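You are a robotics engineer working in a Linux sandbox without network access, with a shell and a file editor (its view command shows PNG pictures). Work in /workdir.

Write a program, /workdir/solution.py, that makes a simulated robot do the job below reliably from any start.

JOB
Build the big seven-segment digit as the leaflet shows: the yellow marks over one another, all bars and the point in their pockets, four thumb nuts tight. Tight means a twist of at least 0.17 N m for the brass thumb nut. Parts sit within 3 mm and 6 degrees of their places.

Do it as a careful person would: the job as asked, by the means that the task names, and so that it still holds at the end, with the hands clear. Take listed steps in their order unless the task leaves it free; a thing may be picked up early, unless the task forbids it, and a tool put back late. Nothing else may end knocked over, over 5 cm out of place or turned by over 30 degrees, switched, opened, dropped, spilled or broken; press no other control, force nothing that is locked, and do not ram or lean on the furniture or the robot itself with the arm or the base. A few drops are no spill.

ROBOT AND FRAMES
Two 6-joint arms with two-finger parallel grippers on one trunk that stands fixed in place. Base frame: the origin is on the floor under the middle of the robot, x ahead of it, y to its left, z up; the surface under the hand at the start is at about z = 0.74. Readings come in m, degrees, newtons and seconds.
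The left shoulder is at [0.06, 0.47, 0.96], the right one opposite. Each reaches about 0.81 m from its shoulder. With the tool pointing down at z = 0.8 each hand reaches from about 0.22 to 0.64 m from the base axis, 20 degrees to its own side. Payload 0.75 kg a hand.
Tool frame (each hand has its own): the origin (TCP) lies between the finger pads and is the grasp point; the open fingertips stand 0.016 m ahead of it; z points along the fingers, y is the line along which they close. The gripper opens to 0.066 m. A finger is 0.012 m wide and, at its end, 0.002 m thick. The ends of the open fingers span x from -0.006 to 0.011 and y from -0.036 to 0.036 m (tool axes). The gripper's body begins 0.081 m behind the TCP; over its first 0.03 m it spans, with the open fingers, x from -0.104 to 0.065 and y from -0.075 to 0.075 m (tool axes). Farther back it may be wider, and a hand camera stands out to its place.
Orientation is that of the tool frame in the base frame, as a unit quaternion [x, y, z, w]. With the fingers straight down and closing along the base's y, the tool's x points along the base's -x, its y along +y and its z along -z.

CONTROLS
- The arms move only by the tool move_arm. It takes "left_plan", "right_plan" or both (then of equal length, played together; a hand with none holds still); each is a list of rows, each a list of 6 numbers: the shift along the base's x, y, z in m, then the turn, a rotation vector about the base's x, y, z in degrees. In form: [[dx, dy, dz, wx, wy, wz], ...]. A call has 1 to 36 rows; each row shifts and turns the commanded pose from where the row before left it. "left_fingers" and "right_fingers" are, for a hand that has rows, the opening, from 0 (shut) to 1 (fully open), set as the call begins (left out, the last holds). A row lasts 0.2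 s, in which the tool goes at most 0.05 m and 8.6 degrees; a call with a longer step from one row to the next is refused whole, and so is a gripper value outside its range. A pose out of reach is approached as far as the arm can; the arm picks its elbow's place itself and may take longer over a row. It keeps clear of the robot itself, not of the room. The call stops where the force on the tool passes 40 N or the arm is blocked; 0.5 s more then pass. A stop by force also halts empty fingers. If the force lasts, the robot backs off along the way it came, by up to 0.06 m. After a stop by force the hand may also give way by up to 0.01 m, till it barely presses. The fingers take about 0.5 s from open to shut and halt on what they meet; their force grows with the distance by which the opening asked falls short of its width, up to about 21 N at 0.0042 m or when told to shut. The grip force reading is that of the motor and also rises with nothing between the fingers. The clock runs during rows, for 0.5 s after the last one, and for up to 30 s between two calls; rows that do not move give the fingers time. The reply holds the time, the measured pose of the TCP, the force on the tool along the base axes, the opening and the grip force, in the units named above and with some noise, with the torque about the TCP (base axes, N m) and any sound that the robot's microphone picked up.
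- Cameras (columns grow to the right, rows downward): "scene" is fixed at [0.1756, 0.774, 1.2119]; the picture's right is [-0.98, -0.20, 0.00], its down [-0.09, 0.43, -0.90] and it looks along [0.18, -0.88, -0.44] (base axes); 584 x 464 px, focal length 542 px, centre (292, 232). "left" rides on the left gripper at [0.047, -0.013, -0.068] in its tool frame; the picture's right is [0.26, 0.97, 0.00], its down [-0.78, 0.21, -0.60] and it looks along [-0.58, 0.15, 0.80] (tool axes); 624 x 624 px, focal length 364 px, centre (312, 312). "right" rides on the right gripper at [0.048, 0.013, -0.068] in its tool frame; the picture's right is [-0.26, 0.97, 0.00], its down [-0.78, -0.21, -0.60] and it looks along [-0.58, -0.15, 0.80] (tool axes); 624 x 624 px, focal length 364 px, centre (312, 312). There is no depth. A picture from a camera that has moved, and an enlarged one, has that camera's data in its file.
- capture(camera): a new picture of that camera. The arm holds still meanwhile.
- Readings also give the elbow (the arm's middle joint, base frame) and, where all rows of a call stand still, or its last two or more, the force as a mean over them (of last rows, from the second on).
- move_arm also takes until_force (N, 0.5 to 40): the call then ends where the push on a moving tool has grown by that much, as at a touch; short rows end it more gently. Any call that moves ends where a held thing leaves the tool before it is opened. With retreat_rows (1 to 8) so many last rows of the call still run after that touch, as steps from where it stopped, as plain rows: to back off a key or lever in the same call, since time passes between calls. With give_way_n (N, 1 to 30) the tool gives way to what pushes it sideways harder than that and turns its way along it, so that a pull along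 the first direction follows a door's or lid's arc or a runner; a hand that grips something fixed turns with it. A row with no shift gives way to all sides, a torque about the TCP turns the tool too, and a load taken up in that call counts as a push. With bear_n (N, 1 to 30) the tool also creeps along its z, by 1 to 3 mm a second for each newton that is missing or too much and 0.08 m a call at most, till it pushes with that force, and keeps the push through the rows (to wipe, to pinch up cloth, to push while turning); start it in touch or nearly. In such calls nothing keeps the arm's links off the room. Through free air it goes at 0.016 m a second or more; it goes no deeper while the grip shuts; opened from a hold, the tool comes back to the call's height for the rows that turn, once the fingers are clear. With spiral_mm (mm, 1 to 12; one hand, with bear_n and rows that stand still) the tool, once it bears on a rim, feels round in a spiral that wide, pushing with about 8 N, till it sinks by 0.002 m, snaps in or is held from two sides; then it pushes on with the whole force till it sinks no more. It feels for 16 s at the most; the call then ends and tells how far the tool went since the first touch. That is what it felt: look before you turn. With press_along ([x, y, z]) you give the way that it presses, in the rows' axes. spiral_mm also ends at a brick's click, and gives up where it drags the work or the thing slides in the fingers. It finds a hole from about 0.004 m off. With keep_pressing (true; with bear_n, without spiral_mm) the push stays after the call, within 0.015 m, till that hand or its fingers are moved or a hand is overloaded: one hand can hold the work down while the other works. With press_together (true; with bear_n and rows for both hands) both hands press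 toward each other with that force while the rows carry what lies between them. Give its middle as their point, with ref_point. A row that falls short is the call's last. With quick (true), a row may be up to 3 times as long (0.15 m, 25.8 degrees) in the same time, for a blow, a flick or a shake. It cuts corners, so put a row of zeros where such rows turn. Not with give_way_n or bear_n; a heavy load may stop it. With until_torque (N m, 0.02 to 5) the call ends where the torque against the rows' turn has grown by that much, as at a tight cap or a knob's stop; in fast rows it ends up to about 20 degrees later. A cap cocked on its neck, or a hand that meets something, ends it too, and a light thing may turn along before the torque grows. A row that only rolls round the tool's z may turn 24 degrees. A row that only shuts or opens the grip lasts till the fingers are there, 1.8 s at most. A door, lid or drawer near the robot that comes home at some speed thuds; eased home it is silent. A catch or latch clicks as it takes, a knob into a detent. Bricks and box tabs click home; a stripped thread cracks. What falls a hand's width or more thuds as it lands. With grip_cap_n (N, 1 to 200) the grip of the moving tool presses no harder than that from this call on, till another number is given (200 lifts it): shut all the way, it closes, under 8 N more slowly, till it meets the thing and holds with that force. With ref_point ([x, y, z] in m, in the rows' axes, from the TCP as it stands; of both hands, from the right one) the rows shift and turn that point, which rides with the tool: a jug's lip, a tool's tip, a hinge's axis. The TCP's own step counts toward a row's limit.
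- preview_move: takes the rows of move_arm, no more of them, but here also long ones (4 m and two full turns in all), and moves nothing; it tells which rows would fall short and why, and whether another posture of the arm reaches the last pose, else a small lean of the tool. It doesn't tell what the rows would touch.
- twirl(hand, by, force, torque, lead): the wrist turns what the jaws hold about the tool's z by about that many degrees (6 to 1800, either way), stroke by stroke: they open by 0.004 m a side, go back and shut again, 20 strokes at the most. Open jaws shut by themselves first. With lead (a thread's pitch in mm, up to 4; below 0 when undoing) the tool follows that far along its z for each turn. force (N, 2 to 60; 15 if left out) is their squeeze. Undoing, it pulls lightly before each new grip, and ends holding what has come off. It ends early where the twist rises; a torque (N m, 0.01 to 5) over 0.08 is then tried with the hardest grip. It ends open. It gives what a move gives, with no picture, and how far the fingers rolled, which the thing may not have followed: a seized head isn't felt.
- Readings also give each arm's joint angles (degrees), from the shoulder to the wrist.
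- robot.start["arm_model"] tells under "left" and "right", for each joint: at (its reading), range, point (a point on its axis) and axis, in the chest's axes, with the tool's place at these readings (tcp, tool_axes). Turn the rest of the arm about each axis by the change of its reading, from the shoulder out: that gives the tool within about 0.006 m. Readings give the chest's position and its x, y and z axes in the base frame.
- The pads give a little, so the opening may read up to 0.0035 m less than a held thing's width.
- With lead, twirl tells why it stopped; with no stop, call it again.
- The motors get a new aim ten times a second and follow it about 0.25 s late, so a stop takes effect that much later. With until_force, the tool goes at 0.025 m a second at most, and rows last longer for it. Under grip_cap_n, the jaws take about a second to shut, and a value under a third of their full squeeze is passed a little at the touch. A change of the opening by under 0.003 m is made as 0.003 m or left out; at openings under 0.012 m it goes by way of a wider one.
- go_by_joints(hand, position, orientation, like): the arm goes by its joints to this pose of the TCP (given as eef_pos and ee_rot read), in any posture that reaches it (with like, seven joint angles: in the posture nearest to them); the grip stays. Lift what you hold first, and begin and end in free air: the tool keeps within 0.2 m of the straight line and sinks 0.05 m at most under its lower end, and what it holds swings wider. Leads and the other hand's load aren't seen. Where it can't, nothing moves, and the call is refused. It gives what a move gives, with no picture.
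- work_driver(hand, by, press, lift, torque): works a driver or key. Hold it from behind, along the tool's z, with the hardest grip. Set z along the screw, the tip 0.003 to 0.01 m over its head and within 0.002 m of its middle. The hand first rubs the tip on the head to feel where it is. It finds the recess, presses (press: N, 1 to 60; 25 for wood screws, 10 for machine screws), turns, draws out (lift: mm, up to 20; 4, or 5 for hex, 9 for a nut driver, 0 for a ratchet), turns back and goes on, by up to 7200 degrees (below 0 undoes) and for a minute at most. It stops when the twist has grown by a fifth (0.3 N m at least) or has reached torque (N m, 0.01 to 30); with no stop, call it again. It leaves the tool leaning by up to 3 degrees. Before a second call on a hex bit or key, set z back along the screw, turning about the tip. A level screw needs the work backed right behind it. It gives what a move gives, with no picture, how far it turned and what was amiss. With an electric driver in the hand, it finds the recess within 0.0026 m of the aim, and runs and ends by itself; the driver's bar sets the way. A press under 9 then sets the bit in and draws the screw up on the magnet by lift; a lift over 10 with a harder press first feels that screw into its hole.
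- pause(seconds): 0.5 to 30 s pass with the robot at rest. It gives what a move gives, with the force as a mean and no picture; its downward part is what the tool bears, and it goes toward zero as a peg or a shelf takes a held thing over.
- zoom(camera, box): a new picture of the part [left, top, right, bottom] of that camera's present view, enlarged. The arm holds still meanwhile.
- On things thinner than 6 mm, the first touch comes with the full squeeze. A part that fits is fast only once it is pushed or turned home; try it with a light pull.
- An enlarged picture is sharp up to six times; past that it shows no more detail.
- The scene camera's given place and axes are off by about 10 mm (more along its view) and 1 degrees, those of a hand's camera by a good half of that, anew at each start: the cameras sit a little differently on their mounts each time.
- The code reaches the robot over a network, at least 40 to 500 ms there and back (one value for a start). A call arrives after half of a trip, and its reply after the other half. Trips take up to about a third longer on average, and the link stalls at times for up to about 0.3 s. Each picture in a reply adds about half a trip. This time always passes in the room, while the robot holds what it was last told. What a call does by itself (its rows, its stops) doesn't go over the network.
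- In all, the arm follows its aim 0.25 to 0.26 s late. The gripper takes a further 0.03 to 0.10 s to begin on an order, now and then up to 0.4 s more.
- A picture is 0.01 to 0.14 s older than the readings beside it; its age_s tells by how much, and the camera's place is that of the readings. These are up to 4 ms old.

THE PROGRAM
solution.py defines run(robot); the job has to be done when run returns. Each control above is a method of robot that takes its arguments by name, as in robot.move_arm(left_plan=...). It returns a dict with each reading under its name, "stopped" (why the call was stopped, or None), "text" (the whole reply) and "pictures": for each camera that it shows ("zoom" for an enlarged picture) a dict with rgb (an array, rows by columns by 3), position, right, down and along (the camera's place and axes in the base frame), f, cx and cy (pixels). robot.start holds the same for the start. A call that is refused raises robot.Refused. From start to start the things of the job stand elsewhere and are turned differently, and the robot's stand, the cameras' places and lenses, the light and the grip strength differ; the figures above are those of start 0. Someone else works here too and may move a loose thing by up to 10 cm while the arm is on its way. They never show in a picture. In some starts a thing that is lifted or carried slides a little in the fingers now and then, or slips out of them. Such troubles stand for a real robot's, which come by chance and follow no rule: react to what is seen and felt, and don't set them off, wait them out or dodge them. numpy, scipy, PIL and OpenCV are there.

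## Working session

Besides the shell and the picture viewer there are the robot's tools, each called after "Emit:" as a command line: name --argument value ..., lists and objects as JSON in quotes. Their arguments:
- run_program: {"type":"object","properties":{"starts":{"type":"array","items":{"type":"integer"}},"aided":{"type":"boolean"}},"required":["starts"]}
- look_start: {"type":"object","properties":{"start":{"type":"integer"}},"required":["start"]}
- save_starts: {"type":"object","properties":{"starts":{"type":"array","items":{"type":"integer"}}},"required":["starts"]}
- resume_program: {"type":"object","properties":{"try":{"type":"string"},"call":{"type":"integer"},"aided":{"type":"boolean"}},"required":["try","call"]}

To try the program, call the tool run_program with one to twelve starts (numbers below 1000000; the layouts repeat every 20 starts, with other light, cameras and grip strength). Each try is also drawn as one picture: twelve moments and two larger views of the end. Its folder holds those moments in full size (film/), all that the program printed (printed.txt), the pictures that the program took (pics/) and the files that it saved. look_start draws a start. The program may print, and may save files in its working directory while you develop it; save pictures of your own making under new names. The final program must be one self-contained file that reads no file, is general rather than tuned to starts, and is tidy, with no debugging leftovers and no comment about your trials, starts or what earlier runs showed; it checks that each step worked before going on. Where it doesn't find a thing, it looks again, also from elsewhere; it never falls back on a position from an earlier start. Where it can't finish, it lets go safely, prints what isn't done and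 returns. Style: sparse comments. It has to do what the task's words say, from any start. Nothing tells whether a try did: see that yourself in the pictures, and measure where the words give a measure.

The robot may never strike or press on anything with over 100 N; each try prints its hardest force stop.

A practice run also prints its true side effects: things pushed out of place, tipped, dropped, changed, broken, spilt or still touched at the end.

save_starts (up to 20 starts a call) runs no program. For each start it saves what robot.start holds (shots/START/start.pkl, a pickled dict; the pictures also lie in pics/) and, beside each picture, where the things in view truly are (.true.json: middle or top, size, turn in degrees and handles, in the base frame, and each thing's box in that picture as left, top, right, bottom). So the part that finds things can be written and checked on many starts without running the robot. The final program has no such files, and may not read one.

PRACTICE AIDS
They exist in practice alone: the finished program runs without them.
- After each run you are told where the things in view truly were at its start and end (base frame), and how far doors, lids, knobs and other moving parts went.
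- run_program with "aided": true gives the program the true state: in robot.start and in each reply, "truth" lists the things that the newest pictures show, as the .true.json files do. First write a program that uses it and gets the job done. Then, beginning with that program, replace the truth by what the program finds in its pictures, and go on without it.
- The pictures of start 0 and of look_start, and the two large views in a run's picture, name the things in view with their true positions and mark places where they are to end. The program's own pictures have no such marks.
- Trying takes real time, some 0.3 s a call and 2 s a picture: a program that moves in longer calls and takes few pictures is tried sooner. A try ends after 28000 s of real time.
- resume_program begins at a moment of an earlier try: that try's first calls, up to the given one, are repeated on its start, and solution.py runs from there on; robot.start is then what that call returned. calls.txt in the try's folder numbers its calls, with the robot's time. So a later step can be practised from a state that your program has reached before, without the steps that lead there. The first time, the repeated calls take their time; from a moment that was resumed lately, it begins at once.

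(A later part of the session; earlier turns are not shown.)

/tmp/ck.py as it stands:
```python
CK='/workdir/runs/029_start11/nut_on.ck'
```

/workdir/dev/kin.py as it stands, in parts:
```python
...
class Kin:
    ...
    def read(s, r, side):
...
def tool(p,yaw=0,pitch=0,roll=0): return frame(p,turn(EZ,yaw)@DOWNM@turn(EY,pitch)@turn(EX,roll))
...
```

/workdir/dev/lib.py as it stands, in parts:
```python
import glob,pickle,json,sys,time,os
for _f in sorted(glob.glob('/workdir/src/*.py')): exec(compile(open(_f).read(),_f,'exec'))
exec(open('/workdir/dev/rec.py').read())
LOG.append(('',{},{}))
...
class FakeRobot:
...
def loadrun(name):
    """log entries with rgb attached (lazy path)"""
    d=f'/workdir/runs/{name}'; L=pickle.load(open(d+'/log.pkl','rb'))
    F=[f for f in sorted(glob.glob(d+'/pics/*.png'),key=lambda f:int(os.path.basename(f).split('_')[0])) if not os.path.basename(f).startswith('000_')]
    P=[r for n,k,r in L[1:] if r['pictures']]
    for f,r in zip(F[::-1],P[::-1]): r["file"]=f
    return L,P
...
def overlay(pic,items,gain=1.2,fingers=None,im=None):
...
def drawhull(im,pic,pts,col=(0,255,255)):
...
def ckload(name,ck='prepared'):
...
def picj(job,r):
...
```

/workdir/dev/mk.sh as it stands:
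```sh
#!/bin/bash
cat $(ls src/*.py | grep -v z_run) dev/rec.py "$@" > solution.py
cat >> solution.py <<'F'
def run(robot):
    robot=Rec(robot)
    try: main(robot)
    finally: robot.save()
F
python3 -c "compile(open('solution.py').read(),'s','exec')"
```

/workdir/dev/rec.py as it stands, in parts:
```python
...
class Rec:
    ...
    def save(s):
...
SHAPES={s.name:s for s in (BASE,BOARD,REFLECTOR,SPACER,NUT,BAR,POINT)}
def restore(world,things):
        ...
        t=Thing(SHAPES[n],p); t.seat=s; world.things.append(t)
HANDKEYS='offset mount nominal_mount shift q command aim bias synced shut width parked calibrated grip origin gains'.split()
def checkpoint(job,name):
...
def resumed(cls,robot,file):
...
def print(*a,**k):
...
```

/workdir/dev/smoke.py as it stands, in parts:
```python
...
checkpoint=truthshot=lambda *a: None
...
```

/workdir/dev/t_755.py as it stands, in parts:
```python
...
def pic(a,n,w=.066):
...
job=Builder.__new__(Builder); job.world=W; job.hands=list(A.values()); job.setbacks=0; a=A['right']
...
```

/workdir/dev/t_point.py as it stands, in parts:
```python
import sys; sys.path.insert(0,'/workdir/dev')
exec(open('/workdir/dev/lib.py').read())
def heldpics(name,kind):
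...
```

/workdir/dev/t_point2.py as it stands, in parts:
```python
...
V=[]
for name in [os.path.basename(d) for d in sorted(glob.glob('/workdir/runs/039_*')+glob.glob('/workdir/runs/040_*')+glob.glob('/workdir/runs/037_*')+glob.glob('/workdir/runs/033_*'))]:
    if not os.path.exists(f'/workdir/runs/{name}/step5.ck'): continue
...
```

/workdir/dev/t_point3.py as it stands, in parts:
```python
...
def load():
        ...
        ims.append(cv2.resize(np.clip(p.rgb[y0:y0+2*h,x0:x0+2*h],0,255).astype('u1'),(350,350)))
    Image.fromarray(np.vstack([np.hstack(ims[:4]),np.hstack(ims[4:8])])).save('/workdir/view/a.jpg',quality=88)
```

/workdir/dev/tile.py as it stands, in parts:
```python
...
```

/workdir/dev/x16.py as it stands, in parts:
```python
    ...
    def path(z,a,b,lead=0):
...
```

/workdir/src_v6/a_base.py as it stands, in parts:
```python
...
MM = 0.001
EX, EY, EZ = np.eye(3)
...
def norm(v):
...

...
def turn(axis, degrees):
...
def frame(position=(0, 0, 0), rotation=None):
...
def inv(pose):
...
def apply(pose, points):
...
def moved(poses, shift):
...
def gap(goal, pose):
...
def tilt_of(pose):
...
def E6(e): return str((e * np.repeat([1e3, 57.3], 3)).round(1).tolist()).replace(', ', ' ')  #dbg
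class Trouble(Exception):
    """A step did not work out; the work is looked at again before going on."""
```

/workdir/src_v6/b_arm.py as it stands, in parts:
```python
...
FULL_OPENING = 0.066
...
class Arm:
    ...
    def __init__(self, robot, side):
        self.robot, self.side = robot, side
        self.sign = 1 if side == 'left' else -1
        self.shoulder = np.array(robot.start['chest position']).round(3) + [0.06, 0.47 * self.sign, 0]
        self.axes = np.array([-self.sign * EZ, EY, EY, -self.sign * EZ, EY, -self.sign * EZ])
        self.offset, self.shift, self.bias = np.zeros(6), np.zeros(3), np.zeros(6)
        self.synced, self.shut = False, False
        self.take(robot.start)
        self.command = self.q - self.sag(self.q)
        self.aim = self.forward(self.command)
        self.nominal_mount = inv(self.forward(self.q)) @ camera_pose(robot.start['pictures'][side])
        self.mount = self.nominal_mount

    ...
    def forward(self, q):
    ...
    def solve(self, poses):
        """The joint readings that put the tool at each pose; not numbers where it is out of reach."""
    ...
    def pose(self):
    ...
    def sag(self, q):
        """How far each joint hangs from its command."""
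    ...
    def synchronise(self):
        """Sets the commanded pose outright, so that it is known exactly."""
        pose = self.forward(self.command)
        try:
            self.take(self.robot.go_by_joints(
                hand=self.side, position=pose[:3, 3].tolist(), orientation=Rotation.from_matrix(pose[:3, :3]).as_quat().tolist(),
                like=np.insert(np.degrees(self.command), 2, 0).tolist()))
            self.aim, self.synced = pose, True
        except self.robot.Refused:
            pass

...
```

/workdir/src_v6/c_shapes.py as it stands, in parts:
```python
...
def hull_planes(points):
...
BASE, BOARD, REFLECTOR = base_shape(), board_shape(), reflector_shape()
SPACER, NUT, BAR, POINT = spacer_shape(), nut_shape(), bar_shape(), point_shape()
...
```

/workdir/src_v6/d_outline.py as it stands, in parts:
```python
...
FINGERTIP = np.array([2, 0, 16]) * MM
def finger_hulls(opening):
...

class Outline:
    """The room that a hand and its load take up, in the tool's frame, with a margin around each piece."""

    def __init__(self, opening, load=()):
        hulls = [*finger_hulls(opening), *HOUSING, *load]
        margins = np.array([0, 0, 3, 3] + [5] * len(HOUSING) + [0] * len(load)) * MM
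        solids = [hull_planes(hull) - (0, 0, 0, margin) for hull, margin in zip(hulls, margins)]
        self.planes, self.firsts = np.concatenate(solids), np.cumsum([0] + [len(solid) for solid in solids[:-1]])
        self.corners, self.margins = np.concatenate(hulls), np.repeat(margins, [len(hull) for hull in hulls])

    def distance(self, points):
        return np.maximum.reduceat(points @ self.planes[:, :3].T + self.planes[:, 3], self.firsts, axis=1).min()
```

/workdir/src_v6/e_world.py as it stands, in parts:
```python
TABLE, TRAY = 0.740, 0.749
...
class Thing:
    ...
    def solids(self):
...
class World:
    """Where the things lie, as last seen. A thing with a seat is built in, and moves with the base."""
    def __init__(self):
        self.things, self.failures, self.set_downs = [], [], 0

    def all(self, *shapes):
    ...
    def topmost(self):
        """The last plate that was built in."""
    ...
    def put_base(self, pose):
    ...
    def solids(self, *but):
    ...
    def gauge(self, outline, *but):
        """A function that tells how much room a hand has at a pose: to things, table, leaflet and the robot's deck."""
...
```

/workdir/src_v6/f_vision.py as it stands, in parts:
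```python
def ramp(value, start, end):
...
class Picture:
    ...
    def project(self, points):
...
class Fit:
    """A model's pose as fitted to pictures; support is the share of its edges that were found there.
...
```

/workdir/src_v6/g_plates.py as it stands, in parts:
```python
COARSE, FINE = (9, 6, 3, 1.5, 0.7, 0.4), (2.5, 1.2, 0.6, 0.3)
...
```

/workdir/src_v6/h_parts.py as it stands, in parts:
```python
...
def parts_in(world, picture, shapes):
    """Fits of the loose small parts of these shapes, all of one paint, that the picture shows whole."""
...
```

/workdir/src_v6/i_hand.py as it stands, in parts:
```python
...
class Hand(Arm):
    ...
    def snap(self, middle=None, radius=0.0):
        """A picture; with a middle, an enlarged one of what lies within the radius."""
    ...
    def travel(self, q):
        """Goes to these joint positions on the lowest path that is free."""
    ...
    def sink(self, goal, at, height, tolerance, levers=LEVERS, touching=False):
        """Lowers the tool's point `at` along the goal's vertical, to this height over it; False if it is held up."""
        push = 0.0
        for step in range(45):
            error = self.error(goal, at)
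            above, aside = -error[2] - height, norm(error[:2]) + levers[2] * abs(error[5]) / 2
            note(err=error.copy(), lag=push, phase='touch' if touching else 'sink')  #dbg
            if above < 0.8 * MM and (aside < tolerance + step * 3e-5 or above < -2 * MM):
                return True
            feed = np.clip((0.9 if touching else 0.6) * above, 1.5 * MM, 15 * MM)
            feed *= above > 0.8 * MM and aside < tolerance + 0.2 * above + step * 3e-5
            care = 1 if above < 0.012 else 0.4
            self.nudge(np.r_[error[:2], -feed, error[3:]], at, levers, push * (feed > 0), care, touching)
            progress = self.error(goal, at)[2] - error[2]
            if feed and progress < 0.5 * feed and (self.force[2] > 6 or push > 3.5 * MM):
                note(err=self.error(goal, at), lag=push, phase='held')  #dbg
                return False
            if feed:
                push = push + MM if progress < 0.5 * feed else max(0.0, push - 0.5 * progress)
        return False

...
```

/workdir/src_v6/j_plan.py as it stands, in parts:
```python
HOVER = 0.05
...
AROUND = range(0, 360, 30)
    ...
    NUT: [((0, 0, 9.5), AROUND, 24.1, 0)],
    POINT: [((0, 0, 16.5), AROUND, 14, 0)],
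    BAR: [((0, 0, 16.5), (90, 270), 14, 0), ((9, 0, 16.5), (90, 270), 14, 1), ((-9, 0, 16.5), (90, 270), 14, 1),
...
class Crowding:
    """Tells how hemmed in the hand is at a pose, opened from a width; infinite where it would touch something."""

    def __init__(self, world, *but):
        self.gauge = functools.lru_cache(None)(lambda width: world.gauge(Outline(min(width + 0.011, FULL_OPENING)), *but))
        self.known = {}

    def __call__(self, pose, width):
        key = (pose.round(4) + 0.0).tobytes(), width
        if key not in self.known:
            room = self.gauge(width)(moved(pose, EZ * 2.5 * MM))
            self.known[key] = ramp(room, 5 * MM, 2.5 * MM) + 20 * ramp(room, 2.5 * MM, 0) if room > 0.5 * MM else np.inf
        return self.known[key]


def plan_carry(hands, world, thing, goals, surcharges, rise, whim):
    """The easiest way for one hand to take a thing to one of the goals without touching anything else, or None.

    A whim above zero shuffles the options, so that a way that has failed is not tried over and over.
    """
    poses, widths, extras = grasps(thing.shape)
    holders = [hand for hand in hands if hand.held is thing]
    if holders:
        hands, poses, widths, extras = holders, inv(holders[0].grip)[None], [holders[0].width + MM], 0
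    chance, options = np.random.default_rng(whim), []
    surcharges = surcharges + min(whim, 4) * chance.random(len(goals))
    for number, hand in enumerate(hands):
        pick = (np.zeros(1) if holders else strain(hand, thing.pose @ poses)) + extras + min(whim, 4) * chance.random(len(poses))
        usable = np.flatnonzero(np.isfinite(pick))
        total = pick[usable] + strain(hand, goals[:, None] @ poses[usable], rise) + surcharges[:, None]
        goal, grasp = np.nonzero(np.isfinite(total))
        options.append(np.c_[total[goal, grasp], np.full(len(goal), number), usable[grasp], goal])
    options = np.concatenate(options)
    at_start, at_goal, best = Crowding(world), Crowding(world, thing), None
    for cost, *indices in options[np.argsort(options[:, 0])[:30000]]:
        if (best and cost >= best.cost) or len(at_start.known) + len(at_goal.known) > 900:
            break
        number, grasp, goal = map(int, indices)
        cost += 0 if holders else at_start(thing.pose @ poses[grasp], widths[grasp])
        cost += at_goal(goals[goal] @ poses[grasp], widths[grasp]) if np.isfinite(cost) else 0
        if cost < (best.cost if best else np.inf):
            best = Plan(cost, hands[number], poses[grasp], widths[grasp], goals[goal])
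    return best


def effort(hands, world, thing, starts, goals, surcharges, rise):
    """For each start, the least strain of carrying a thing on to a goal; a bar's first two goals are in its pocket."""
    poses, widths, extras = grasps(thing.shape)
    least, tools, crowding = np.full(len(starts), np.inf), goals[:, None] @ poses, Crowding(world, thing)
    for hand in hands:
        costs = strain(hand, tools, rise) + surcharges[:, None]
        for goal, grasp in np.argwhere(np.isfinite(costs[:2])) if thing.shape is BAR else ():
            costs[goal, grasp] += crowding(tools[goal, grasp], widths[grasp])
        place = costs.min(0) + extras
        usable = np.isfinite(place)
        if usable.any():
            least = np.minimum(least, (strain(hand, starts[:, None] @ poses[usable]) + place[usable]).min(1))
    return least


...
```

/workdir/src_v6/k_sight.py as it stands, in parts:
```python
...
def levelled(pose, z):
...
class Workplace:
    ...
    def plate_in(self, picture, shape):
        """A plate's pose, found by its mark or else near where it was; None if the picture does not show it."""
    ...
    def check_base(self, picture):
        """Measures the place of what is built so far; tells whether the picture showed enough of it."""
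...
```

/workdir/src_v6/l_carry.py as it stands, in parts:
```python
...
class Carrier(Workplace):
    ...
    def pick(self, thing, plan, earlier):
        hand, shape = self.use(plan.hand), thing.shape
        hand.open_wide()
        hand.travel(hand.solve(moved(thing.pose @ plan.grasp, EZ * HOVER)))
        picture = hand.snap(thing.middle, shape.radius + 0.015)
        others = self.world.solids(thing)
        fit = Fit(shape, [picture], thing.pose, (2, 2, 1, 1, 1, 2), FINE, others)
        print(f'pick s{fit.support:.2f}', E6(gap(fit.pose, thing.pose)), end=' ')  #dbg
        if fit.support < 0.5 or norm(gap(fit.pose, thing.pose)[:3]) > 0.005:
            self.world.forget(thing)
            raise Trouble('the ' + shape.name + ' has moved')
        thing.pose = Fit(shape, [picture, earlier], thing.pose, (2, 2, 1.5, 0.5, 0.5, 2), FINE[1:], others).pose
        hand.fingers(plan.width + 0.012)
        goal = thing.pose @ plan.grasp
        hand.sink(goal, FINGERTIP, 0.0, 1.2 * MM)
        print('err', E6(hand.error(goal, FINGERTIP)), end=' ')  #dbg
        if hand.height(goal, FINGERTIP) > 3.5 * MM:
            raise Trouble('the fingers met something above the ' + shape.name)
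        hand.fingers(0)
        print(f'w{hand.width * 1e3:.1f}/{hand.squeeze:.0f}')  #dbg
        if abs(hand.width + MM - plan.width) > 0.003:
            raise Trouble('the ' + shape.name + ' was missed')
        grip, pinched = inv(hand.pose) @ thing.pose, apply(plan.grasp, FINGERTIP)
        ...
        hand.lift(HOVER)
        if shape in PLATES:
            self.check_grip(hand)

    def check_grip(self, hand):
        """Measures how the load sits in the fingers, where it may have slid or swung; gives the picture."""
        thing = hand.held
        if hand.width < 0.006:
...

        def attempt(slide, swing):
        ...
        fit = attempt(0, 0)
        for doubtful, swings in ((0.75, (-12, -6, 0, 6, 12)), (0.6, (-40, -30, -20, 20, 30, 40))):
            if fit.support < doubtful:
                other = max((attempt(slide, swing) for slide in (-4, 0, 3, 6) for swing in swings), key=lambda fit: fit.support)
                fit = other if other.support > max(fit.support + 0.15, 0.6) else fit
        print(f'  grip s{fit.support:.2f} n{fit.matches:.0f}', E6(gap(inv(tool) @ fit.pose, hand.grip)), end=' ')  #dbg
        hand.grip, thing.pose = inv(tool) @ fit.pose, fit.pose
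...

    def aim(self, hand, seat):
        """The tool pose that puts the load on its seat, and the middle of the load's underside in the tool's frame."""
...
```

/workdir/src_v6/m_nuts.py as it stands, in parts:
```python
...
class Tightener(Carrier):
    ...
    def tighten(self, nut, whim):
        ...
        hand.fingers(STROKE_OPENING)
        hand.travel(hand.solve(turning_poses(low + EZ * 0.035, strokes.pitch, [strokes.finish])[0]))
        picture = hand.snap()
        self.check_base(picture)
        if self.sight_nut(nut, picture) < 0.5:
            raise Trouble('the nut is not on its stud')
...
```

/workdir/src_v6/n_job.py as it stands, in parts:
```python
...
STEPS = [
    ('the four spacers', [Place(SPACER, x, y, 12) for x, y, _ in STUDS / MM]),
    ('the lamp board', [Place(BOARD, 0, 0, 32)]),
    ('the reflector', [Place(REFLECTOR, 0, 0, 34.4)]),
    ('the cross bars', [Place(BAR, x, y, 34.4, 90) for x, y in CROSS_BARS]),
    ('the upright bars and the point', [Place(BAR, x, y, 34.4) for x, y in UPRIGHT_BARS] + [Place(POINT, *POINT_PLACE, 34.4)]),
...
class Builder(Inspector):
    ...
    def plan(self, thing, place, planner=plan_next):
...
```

```bash
cd /workdir/dev && cat > t_755b.py <<'E'
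from t_755 import *
p=pic(a,995); job.plate_in(p,REFLECTOR); W.put_base(levelled(job.plate_in(p,REFLECTOR)@inv(W.topmost.seat),TRAY)); job.check_base(p); print()
p=pic(a,997); F=parts_in(W,p,(BAR,POINT)); print([(f.shape.name,round(f.support,2),(apply(inv(W.base),apply(f.pose,f.shape.middle))*1e3).round(1),round(tilt_of(f.pose))) for f in F])
t=Thing(POINT,F[0].pose); W.things.append(t); pickle.dump((W.base,t.pose),open('/tmp/755b.pkl','wb'))
ims=[overlay(p,[(POINT,t.pose,(0,255,0))])]
for whim in range(0,7):
    job.setbacks=whim; pl=job.plan(t,STEPS[4][1][-1])
    if not pl: print(whim,None); continue
    T=t.pose@pl.grasp; tips=np.concatenate([h[:4] for h in finger_hulls(pl.width+.012)[:2]]); P=apply(T,tips)
    depth=min((P@s[:,:3].T+s[:,3]).max(1).min() for o in W.all(BAR) for s in o.solids)
    print(whim,pl.hand.side,round(pl.cost,1),'tilt',round(180-tilt_of(T)),'tips',(apply(inv(W.base),P.reshape(2,4,3).mean(1))*1e3).round().tolist(),'in bar %.1f'%(depth*1e3))
    if whim==1:
        q=pic(a,995); im=overlay(q,[(POINT,t.pose,(0,255,0))])
        for k in(0,4): drawhull(im,q,apply(T,np.r_[tips[k:k+4],tips[k:k+4]-EZ*.008]))
        c=q.project(t.middle).astype(int); ims.append(cv2.resize(im[max(c[1]-70,0):c[1]+70,max(c[0]-70,0):c[0]+70],(624,624)))
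Image.fromarray(np.hstack([cv2.resize(i,(624,624)) for i in ims])).save('/workdir/view/a.jpg',quality=88)
E
python3 t_755b.py
```

```text
base s0.76 n237 [0.1 -0.2 0.3 0.1 0.0 -0.0] 
[('point', np.float64(0.81), array([-60.5, -38.7,  52. ]), 95)]
0 right 20.6 tilt 51 tips [[-72.0, -37.0, 43.0], [-48.0, -33.0, 57.0]] in bar -3.0
1 right 21.0 tilt 51 tips [[-72.0, -37.0, 43.0], [-48.0, -33.0, 57.0]] in bar -3.0
2 right 21.2 tilt 51 tips [[-72.0, -37.0, 43.0], [-48.0, -33.0, 57.0]] in bar -3.0
3 right 22.2 tilt 51 tips [[-72.0, -37.0, 43.0], [-48.0, -33.0, 57.0]] in bar -3.0
4 right 23.7 tilt 51 tips [[-72.0, -37.0, 43.0], [-48.0, -33.0, 57.0]] in bar -3.0
5 right 24.5 tilt 51 tips [[-72.0, -37.0, 43.0], [-48.0, -33.0, 57.0]] in bar -3.0
6 right 24.3 tilt 51 tips [[-72.0, -37.0, 43.0], [-48.0, -33.0, 57.0]] in bar -3.0
```

View /workdir/view/a.jpg

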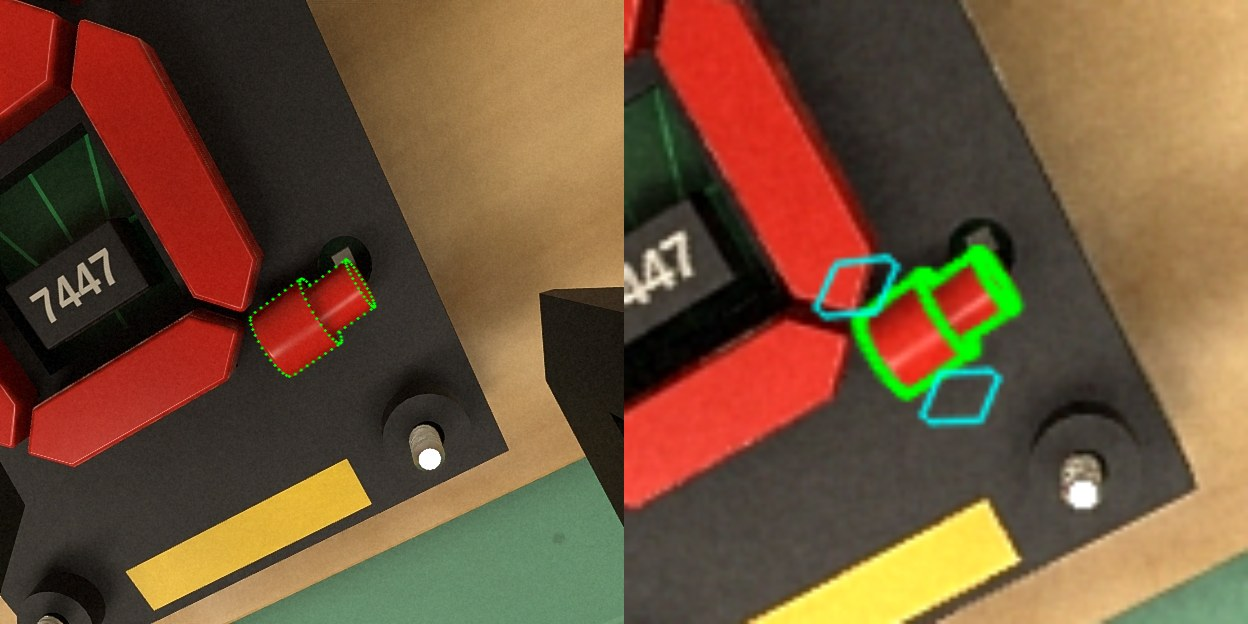

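```bash
cd /workdir && python3 - <<'E'
import re
def sub(f,a,b):
    s=open('src/'+f).read(); assert s.count(a)==1,(f,a,s.count(a)); open('src/'+f,'w').write(s.replace(a,b))
# solids helper
sub('d_outline.py','''class Outline:
    """The room that a hand and its load take up, in the tool's frame, with a margin around each piece."""
''','''class Body:
    """Convex solids taken together."""

    def __init__(self, solids):
        self.planes, self.firsts = np.concatenate(solids), np.cumsum([0] + [len(solid) for solid in solids[:-1]])

    def distance(self, points):
        return np.maximum.reduceat(points @ self.planes[:, :3].T + self.planes[:, 3], self.firsts, axis=1).min()


class Outline(Body):
    """The room that a hand and its load take up, in the tool's frame, with a margin around each piece."""
''')
sub('d_outline.py','''        solids = [hull_planes(hull) - (0, 0, 0, margin) for hull, margin in zip(hulls, margins)]
        self.planes, self.firsts = np.concatenate(solids), np.cumsum([0] + [len(solid) for solid in solids[:-1]])
        self.corners, self.margins = np.concatenate(hulls), np.repeat(margins, [len(hull) for hull in hulls])

    def distance(self, points):
        return np.maximum.reduceat(points @ self.planes[:, :3].T + self.planes[:, 3], self.firsts, axis=1).min()
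''','''        super().__init__([hull_planes(hull) - (0, 0, 0, margin) for hull, margin in zip(hulls, margins)])
        self.corners, self.margins = np.concatenate(hulls), np.repeat(margins, [len(hull) for hull in hulls])
''')
sub('e_world.py',"self.things, self.failures, self.set_downs = [], [], 0","self.things, self.failures, self.blocked, self.set_downs = [], [], [], 0")
sub('j_plan.py',"    POINT: [((0, 0, 16.5), AROUND, 14, 0)],","    POINT: [((0, 0, 16.5), AROUND, 14, 0), ((0, 0, 9), AROUND, 14, 5), ((0, 0, 2), AROUND, 10, 8)],")
sub('j_plan.py','''    def __init__(self, world, *but):
        self.gauge = functools.lru_cache(None)(lambda width: world.gauge(Outline(min(width + 0.011, FULL_OPENING)), *but))
        self.known = {}

    def __call__(self, pose, width):
        key = (pose.round(4) + 0.0).tobytes(), width
        if key not in self.known:
            room = self.gauge(width)(moved(pose, EZ * 2.5 * MM))
            self.known[key] = ramp(room, 5 * MM, 2.5 * MM) + 20 * ramp(room, 2.5 * MM, 0) if room > 0.5 * MM else np.inf
        return self.known[key]
''','''    def __init__(self, world, thing, carried):
        self.gauge = functools.lru_cache(None)(lambda opening: world.gauge(Outline(opening), thing if carried else None))
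        self.others, self.blocked, self.known = Body(world.solids(thing)), world.blocked, {}

    def measure(self, pose, opening):
        above, tips = moved(pose, EZ * 2.5 * MM), np.concatenate([hull[:4] for hull in finger_hulls(opening)[:2]])
        room = self.gauge(opening)(above) if self.others.distance(apply(above, tips)) > 0.5 * MM else 0
        failed = sum(norm(gap(pose, other) * np.repeat([1, 0.02], 3)) < 0.008 for other in self.blocked)
        return ramp(room, 5 * MM, 2.5 * MM) + 20 * ramp(room, 2.5 * MM, 0) + 12 * failed if room > 0.5 * MM else np.inf

    def __call__(self, pose, width):
        key = (pose.round(4) + 0.0).tobytes(), width
        if key not in self.known:
            self.known[key] = self.measure(pose, min(width + 0.011, FULL_OPENING))
        return self.known[key]
''')
sub('j_plan.py',"Crowding(world), Crowding(world, thing), None","Crowding(world, thing, False), Crowding(world, thing, True), None")
sub('j_plan.py',"goals[:, None] @ poses, Crowding(world, thing)","goals[:, None] @ poses, Crowding(world, thing, True)")
# grip check
sub('l_carry.py','''        for doubtful, swings in ((0.75, (-12, -6, 0, 6, 12)), (0.6, (-40, -30, -20, 20, 30, 40))):
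            if fit.support < doubtful:
                other = max((attempt(slide, swing) for slide in (-4, 0, 3, 6) for swing in swings), key=lambda fit: fit.support)
                fit = other if other.support > max(fit.support + 0.15, 0.6) else fit
''','''        for doubtful, swings in ((0.63 if thing.shape is POINT else 0.75, (-12, -6, 0, 6, 12)), (0.6, (-40, -30, -20, 20, 30, 40))):
            if fit.support < doubtful:
                rivals = [attempt(slide, swing) for slide in (-4, 0, 3, 6) for swing in swings]
                fit = max((rival for rival in rivals if rival.support > max(fit.support + 0.15, 0.6) and rival.matches > fit.matches),
                          key=lambda rival: rival.support, default=fit)
''')
sub('l_carry.py','''        self.check_grip(hand)
        error = hand.error(*self.aim(hand, seat))
        print('off', E6(error), end=' ')  #dbg
        return -error[2] < 3.2 * MM and norm(error[:2]) < 3.5 * MM and norm(error[3:5]) < np.radians(1.5 if large else 9)
''','''        in_the_open = hand.grip
        self.check_grip(hand)
        error = hand.error(*self.aim(hand, seat))
        print('off', E6(error), end=' ')  #dbg
        down = -error[2] < 3.2 * MM and norm(error[:2]) < 3.5 * MM and norm(error[3:5]) < np.radians(1.5 if large else 9)
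        if not (down or large):
            hand.grip = in_the_open  # A half hidden part is easily misjudged; it is measured again once it is lifted.
        return down
''')
sub('l_carry.py','''        hand.travel(hand.solve(moved(thing.pose @ plan.grasp, EZ * HOVER)))
''','''        hand.travel(hand.solve(moved(thing.pose @ plan.grasp, EZ * HOVER)))
        hand.synchronise()
''')
sub('l_carry.py','''> 3.5 * MM:
            raise Trouble('the fingers met''','''> 3.5 * MM:
            self.world.blocked.append(goal)
            raise Trouble('the fingers met''')
sub('m_nuts.py','''[strokes.finish])[0]))
        picture = hand.snap()
''','''[strokes.finish])[0]))
        hand.synchronise()
        picture = hand.snap()
''')
sub('i_hand.py','''            feed = np.clip((0.9''','''            if step % 15 == 11 and not touching:
                self.synchronise()
            feed = np.clip((0.9''')
E
grep -n "synced" src/*.py
```

```text
src/b_arm.py:44:        self.synced, self.shut = False, False
src/b_arm.py:118:            self.aim, self.synced = pose, True
src/b_arm.py:141:                self.command, self.synced = self.q - self.sag(self.q), False
src/i_hand.py:90:        if not self.synced:
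src/n_job.py:179:        if not hand.synced:
```

```bash
cd /workdir && python3 - <<'E'
def sub(f,a,b):
    s=open(f).read(); assert s.count(a)==1,(f,a,s.count(a)); open(f,'w').write(s.replace(a,b))
sub('src/i_hand.py','''            if step % 15 == 11 and not touching:
                self.synchronise()
''','')
sub('src/i_hand.py','''        for step in range(45):
            error = self.error(goal, at)
''','''        for step in range(45):
            if step == 12 and not touching:
                self.synchronise()
            error = self.error(goal, at)
''')
sub('src/b_arm.py',"self.synced, self.shut = False, False","self.shut = False")
sub('src/b_arm.py',"self.aim, self.synced = pose, True\n        except self.robot.Refused:\n            pass\n","self.aim = pose\n")
sub('src/b_arm.py',"        pose = self.forward(self.command)\n        try:\n","        pose = self.forward(self.command)\n        with contextlib.suppress(self.robot.Refused):\n")
sub('src/b_arm.py',"self.command, self.synced = self.q - self.sag(self.q), False","self.command = self.q - self.sag(self.q)")
sub('src/i_hand.py',"        if not self.synced:\n            self.synchronise()\n","")
sub('src/n_job.py',"        if not hand.synced:\n            hand.synchronise()\n","        hand.synchronise()\n")
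sub('dev/rec.py',"bias synced shut","bias shut")
E
sed -n 106,120p src/b_arm.py; awk 'length>135 && !/#dbg$/{print FILENAME": "length}' src/*.py; cd dev && python3 t_755.py | tail -9 >/dev/null; python3 t_755b.py
```

```text
        centres = [(points[1] + points[2]) / 2, (points[2] + points[4]) / 2, apply(pose, -0.11 * EZ)]
        torques = [sum(weight * np.cross(EZ, centre - points[joint]) @ axes[joint]
                       for weight, centre, last in zip(WEIGHTS, centres, (1, 3, 5)) if joint <= last) for joint in range(6)]
        return SOFTNESS * torques + self.bias

    def synchronise(self):
        """Sets the commanded pose outright, so that it is known exactly."""
        pose = self.forward(self.command)
        with contextlib.suppress(self.robot.Refused):
            self.take(self.robot.go_by_joints(
                hand=self.side, position=pose[:3, 3].tolist(), orientation=Rotation.from_matrix(pose[:3, :3]).as_quat().tolist(),
                like=np.insert(np.degrees(self.command), 2, 0).tolist()))
            self.aim = pose

    def row_to(self, pose):
base s0.76 n237 [0.1 -0.2 0.3 0.1 0.0 -0.0] 
[('point', np.float64(0.81), array([-60.5, -38.7,  52. ]), 95)]
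0 right 16.0 tilt 5 tips [[-48.0, -47.0, 50.0], [-72.0, -49.0, 50.0]] in bar 6.7
1 right 16.2 tilt 2 tips [[-48.0, -47.0, 50.0], [-72.0, -49.0, 50.0]] in bar 6.3
2 right 16.3 tilt 13 tips [[-48.0, -47.0, 50.0], [-71.0, -50.0, 50.0]] in bar 7.1
3 right 16.3 tilt 2 tips [[-72.0, -49.0, 50.0], [-48.0, -47.0, 50.0]] in bar 6.3
4 right 16.3 tilt 13 tips [[-48.0, -47.0, 50.0], [-71.0, -50.0, 50.0]] in bar 7.1
5 right 16.4 tilt 5 tips [[-48.0, -47.0, 50.0], [-72.0, -49.0, 50.0]] in bar 6.7
6 right 16.9 tilt 13 tips [[-71.0, -50.0, 50.0], [-48.0, -47.0, 50.0]] in bar 7.1
```

View /workdir/view/a.jpg

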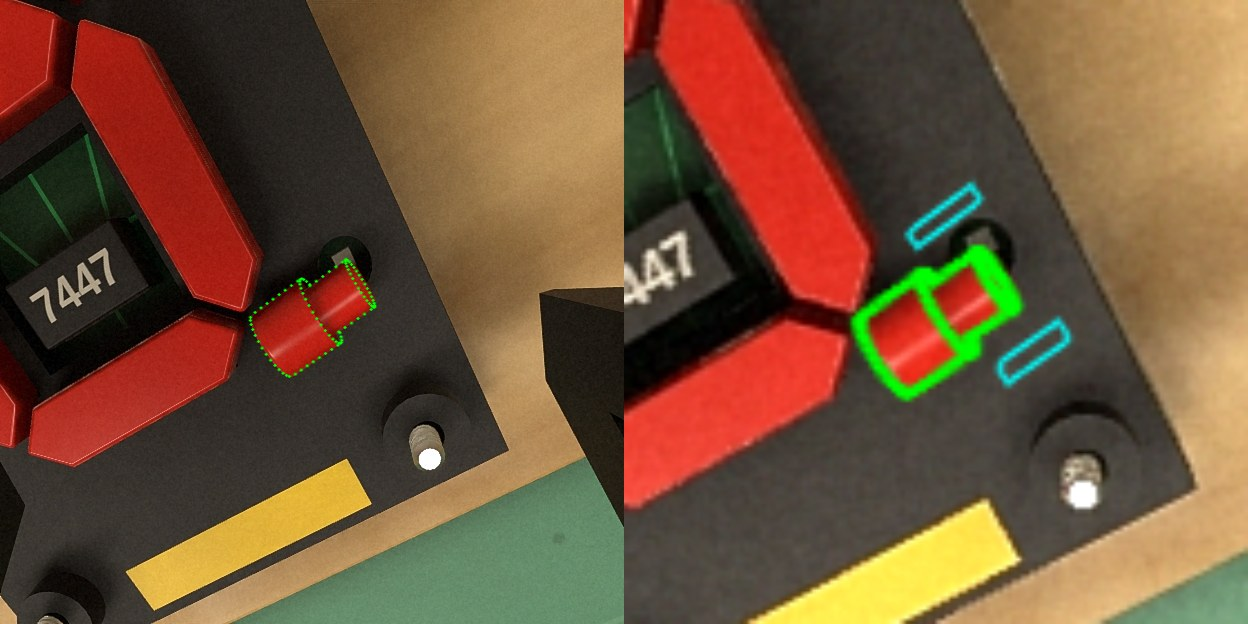

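```bash
cd /workdir/dev && cat > t_reg.py <<'E'
import sys,glob,os,pickle,time
ver=sys.argv[1]
src=open('/workdir/dev/lib.py').read().replace("/workdir/src/*.py",f"/workdir/{ver}/*.py"); exec(src)
cv2.setNumThreads(1); out={}
for d in sorted(glob.glob('/workdir/runs/040_*'))+sorted(glob.glob('/workdir/runs/037_*'))[:6]:
    name=os.path.basename(d); L=pickle.load(open(d+'/log.pkl','rb'))
    for k,(_,places) in enumerate(STEPS):
        if not os.path.exists(f'{d}/step{k}.ck'): continue
        job=resumed(Builder,FakeRobot(pickle.loads(pickle.dumps(L[0][2]))),f'{d}/step{k}.ck')
        for j,place in list(enumerate(places))[::2]:
            loose=job.world.loose(place.shape)
            if loose:
                t=time.process_time(); p=job.plan(loose[j%len(loose)],place); out[name,k,j]=(p and (round(p.cost,2),p.final,p.hand.side),time.process_time()-t)
pickle.dump(out,open(f'/tmp/reg_{ver}.pkl','wb'))
E
export OMP_NUM_THREADS=1 OPENBLAS_NUM_THREADS=1; (timeout 560 python3 t_reg.py src_v6 & timeout 560 python3 t_reg.py src; wait); python3 - <<'E'
import pickle
A,B=(pickle.load(open(f'/tmp/reg_{v}.pkl','rb')) for v in('src_v6','src'))
print(len(A),sum(a[1] for a in A.values()),sum(b[1] for b in B.values()),max(b[1] for b in B.values()))
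for k in A:
    if A[k][0]!=B[k][0]: print(k,A[k][0],B[k][0])
E
```

```text
198 6.2482645499999885 6.356554974000009 0.5338090170000003
```

```bash
cd /workdir/dev && cat > t_reg2.py <<'E'
from lib import *
import re
# every logged grip check whose result jumped: does the stricter rule find the same?
cv2.setNumThreads(1)
for d in sorted(glob.glob('/workdir/runs/03[379]_*')+glob.glob('/workdir/runs/04[01]_*')):
    name=os.path.basename(d); ck=[c for c in('step0','prepared') if os.path.exists(f'{d}/{c}.ck')]
    if not ck: continue
    job,L,P=ckload(name,ck[0])
    for r in P:
        if not r.get('held') or r['width']<.006: continue
        p=picj(job,r); sh=SHAPES[r['held'][0]]; tool=p.tool; G=r['held'][1]
        W=World(); restore(W,r['things']); me=min([t for t in W.things if t.shape is sh and t.seat is None],key=lambda t:norm(t.middle-tool[:3,3]),default=None); oth=W.solids(me)
        def att(slide,swing):
            pivot=tool@frame(FINGERTIP-EZ*3*MM); return Fit(sh,[p],moved(pivot@frame(rotation=turn(EY,swing))@inv(pivot)@tool@G,-EZ*slide*MM),(1,.5,1,1,1.2,1),FINE,oth,tool[:3,:3])
        f=att(0,0)
        if f.support>=.75 or sh is POINT and f.support>.7: continue
        old=new=f
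        for T,T2,S in((.75,.63 if sh is POINT else .75,(-12,-6,0,6,12)),(.6,.6,(-40,-30,-20,20,30,40))):
            R=[att(a,b) for a in(-4,0,3,6) for b in S] if old.support<T or new.support<T2 else []
            if old.support<T:
                o=max(R,key=lambda f:f.support); old=o if o.support>max(old.support+.15,.6) else old
            if new.support<T2: new=max((o for o in R if o.support>max(new.support+.15,.6) and o.matches>new.matches),key=lambda f:f.support,default=new)
        if old is not f or new is not f:
            e=lambda x:f's{x.support:.2f} n{x.matches:.0f} '+E6(gap(inv(tool)@x.pose,G))
            print(name[4:],os.path.basename(r['file'])[:4],sh.name,f's{f.support:.2f} n{f.matches:.0f} | old',e(old),'| new','same' if new is old else 'first' if new is f else e(new),flush=True)
E
OMP_NUM_THREADS=1 OPENBLAS_NUM_THREADS=1 timeout 570 python3 t_reg2.py
```

```text
start312 619_ bar s0.72 n43 | old s0.92 n43 [1.2 0.2 -0.9 -0.1 2.1 0.4] | new same
start312 685_ point s0.67 n15 | old s0.85 n19 [-3.3 -0.3 2.1 -0.4 -5.3 -0.0] | new first
start503 183_ spacer s0.53 n38 | old s0.81 n54 [3.0 -0.6 -1.4 0.6 5.1 0.2] | new same
start506 099_ spacer s0.49 n23 | old s0.82 n43 [1.7 -0.4 0.3 0.5 1.8 -0.4] | new same
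start514 606_ bar s0.72 n34 | old s0.91 n41 [2.5 -0.2 4.9 0.4 4.8 -0.4] | new same
start516 1651 bar s0.73 n34 | old s0.89 n43 [0.8 -0.1 -0.5 0.4 2.5 0.2] | new same
start517 653_ bar s0.66 n34 | old s0.81 n43 [0.8 -0.4 -0.0 1.8 1.5 -1.8] | new same
start615 776_ nut s0.53 n51 | old s0.72 n37 [1.4 -0.3 2.2 -0.3 4.2 -0.2] | new s0.68 n64 [0.9 -0.2 1.1 -0.1 -0.4 0.0]
start618 487_ bar s0.65 n42 | old s0.84 n22 [1.6 -0.5 1.4 0.5 4.9 0.2] | new first
start614 180_ spacer s0.27 n12 | old s0.66 n40 [0.2 0.3 1.1 0.3 -6.6 0.2] | new same
```

```bash
cd /workdir && cd dev && (timeout 250 python3 smoke.py 032_start210 1 0 | tail -2 | cut -c1-300; timeout 250 python3 smoke.py 032_start210 2 0.01 | grep -E "TROUBLE|LEFT|GAVE|Error" | cut -c1-110 | tail -8)
cat > mk755.py <<'E'
from t_755 import *
W.put_base(pickle.load(open('/tmp/755b.pkl','rb'))[0])
for h in job.hands: h.calibrated=True
job.hands[0].parked=True
os.chdir('/workdir/dev'); checkpoint(job,'s755')
E
python3 mk755.py; cat mkr.sh; sed -n 915,926p ../runs/042_start755/calls.txt
```

```text
firm 5 1308 9612
LEFT [] 1318 9699
TROUBLE the bar has moved c56  462 2629
TROUBLE the bar has moved c56  533 3041
TROUBLE the right arm stopped (the held thing left the tool) c56  646 3639
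TROUBLE the right arm stopped (force) c56  681 3863
TROUBLE the right arm stopped (force) c56  764 4380
TROUBLE the right arm stopped (force) c56  873 5301
TROUBLE the right arm stopped (force) c56  919 5638
LEFT [] 1530 11227
checkpoint s755 call 0
#!/bin/bash
# mkr.sh experiment checkpoint-file
echo "CK='/workdir/runs/$2'" > /tmp/ck.py; cd /workdir; dev/mk.sh /tmp/ck.py $1
python3 -c "import pickle;print('call',pickle.load(open('/workdir/runs/$2','rb'))['call'])"
915 1558.2 s move_arm
916 1559.4 s move_arm
917 1560.5 s move_arm
918 1561.7 s move_arm
919 1562.0 s capture
920 1563.9 s move_arm
921 1566.3 s move_arm
922 1566.5 s capture
923 1568.3 s move_arm
924 1570.0 s move_arm
925 1570.3 s capture
926 1573.2 s move_arm
```

```bash
cd /workdir && ls -la && ls src dev && cat dev/final.sh dev/mk.sh && wc -l src/* solution.py && diff -rq src src_v6
```

```text
total 384
drwxr-xr-x  16 agent agent   4096 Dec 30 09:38 .
drwxr-xr-x  22 root  root    4096 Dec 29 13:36 ..
drwxr-xr-x   2 agent agent   4096 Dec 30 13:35 dev
drwxr-xr-x   2 agent agent   4096 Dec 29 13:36 pics
drwxr-xr-x 143 agent agent   4096 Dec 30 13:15 runs
drwxr-xr-x  83 agent agent   4096 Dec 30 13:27 shots
-rw-r--r--   1 agent agent 103202 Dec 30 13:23 solution.py
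-rw-r--r--   1 agent agent 100535 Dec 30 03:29 solution_v5.py
-rw-r--r--   1 agent agent 103202 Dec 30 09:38 solution_v6.py
drwxr-xr-x   2 agent agent   4096 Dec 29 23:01 src
drwxr-xr-x   2 agent agent   4096 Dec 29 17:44 src_v1
drwxr-xr-x   2 agent agent   4096 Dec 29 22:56 src_v2
drwxr-xr-x   2 agent agent   4096 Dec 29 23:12 src_v3
drwxr-xr-x   2 agent agent   4096 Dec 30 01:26 src_v4
drwxr-xr-x   2 agent agent   4096 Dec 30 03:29 src_v5
drwxr-xr-x   2 agent agent   4096 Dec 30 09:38 src_v6
drwxr-xr-x   2 agent agent   4096 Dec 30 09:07 src_v6a
drwxr-xr-x   3 agent agent   4096 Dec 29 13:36 start0
drwxr-xr-x   2 agent agent   4096 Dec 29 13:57 view
dev:
dims.py
e.py
edge0.py
ends.py
final.sh
full.py
geo.py
head.py
kin.py
lib.py
lint.py
m1.py
m10.py
m11.py
m12.py
m13.py
m14.py
m15.py
m16.py
m17.py
m18.py
m19.py
m2.pkl
m2.py
m20.py
m21.py
m22.py
m3.py
m4.py
m5.py
m6.py
m7.py
m8.py
m9.py
mk.sh
mk755.py
mkr.sh
p1.py
p2.py
p3.py
plot.py
pv.py
rec.py
resumed.ck
s755.ck
seq.py
sheet.py
smoke.py
t_755.py
t_755b.py
t_au.py
t_cal.py
t_gl.py
t_gn.py
t_hunt.py
t_hunt2.py
t_hunt3.py
t_hunt4.py
t_ns.py
t_ns2.py
t_oct.py
t_pl.py
t_point.py
t_point2.py
t_point3.py
t_point4.py
t_point5.py
t_reg.py
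t_reg2.py
t_rv.py
t_sp.py
t_sp2.py
t_tr.py
t_tr2.py
t_tr3.py
t_true.py
t_true2.py
t_tw.py
t_wb.py
t_wb2.py
t_yaw.py
tile.py
v1.py
v10.py
v11.py
v12.py
v13.py
v14.py
v15.py
v2.py
v3.py
v4.pkl
v4.py
v5.py
v6.py
v7.py
v8.py
v9.py
x10.py
x11.py
x12.py
x13.py
x14.py
x15.py
x16.py
x2.py
x3.py
x4.py
x40.py
x43.py
x5.py
x6.py
x7.py
x8.py
x9.py

src:
a_base.py
b_arm.py
c_shapes.py
d_outline.py
e_world.py
f_vision.py
g_plates.py
h_parts.py
i_hand.py
j_plan.py
k_sight.py
l_carry.py
m_nuts.py
n_job.py
z_run.py
#!/bin/bash
cd /workdir
cat src/*.py | grep -v '#dbg$' > solution.py
python3 dev/lint.py solution.py
#!/bin/bash
cat $(ls src/*.py | grep -v z_run) dev/rec.py "$@" > solution.py
cat >> solution.py <<'F'
def run(robot):
    robot=Rec(robot)
    try: main(robot)
    finally: robot.save()
F
python3 -c "compile(open('solution.py').read(),'s','exec')"
    97 src/a_base.py
   190 src/b_arm.py
   169 src/c_shapes.py
    41 src/d_outline.py
    88 src/e_world.py
   169 src/f_vision.py
    80 src/g_plates.py
   168 src/h_parts.py
   178 src/i_hand.py
   244 src/j_plan.py
   182 src/k_sight.py
   180 src/l_carry.py
   123 src/m_nuts.py
   236 src/n_job.py
    12 src/z_run.py
  2106 solution.py
  4263 total
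Files src/b_arm.py and src_v6/b_arm.py differ
Files src/d_outline.py and src_v6/d_outline.py differ
Files src/e_world.py and src_v6/e_world.py differ
Files src/i_hand.py and src_v6/i_hand.py differ
Files src/j_plan.py and src_v6/j_plan.py differ
Files src/l_carry.py and src_v6/l_carry.py differ
Files src/m_nuts.py and src_v6/m_nuts.py differ
Files src/n_job.py and src_v6/n_job.py differ
```

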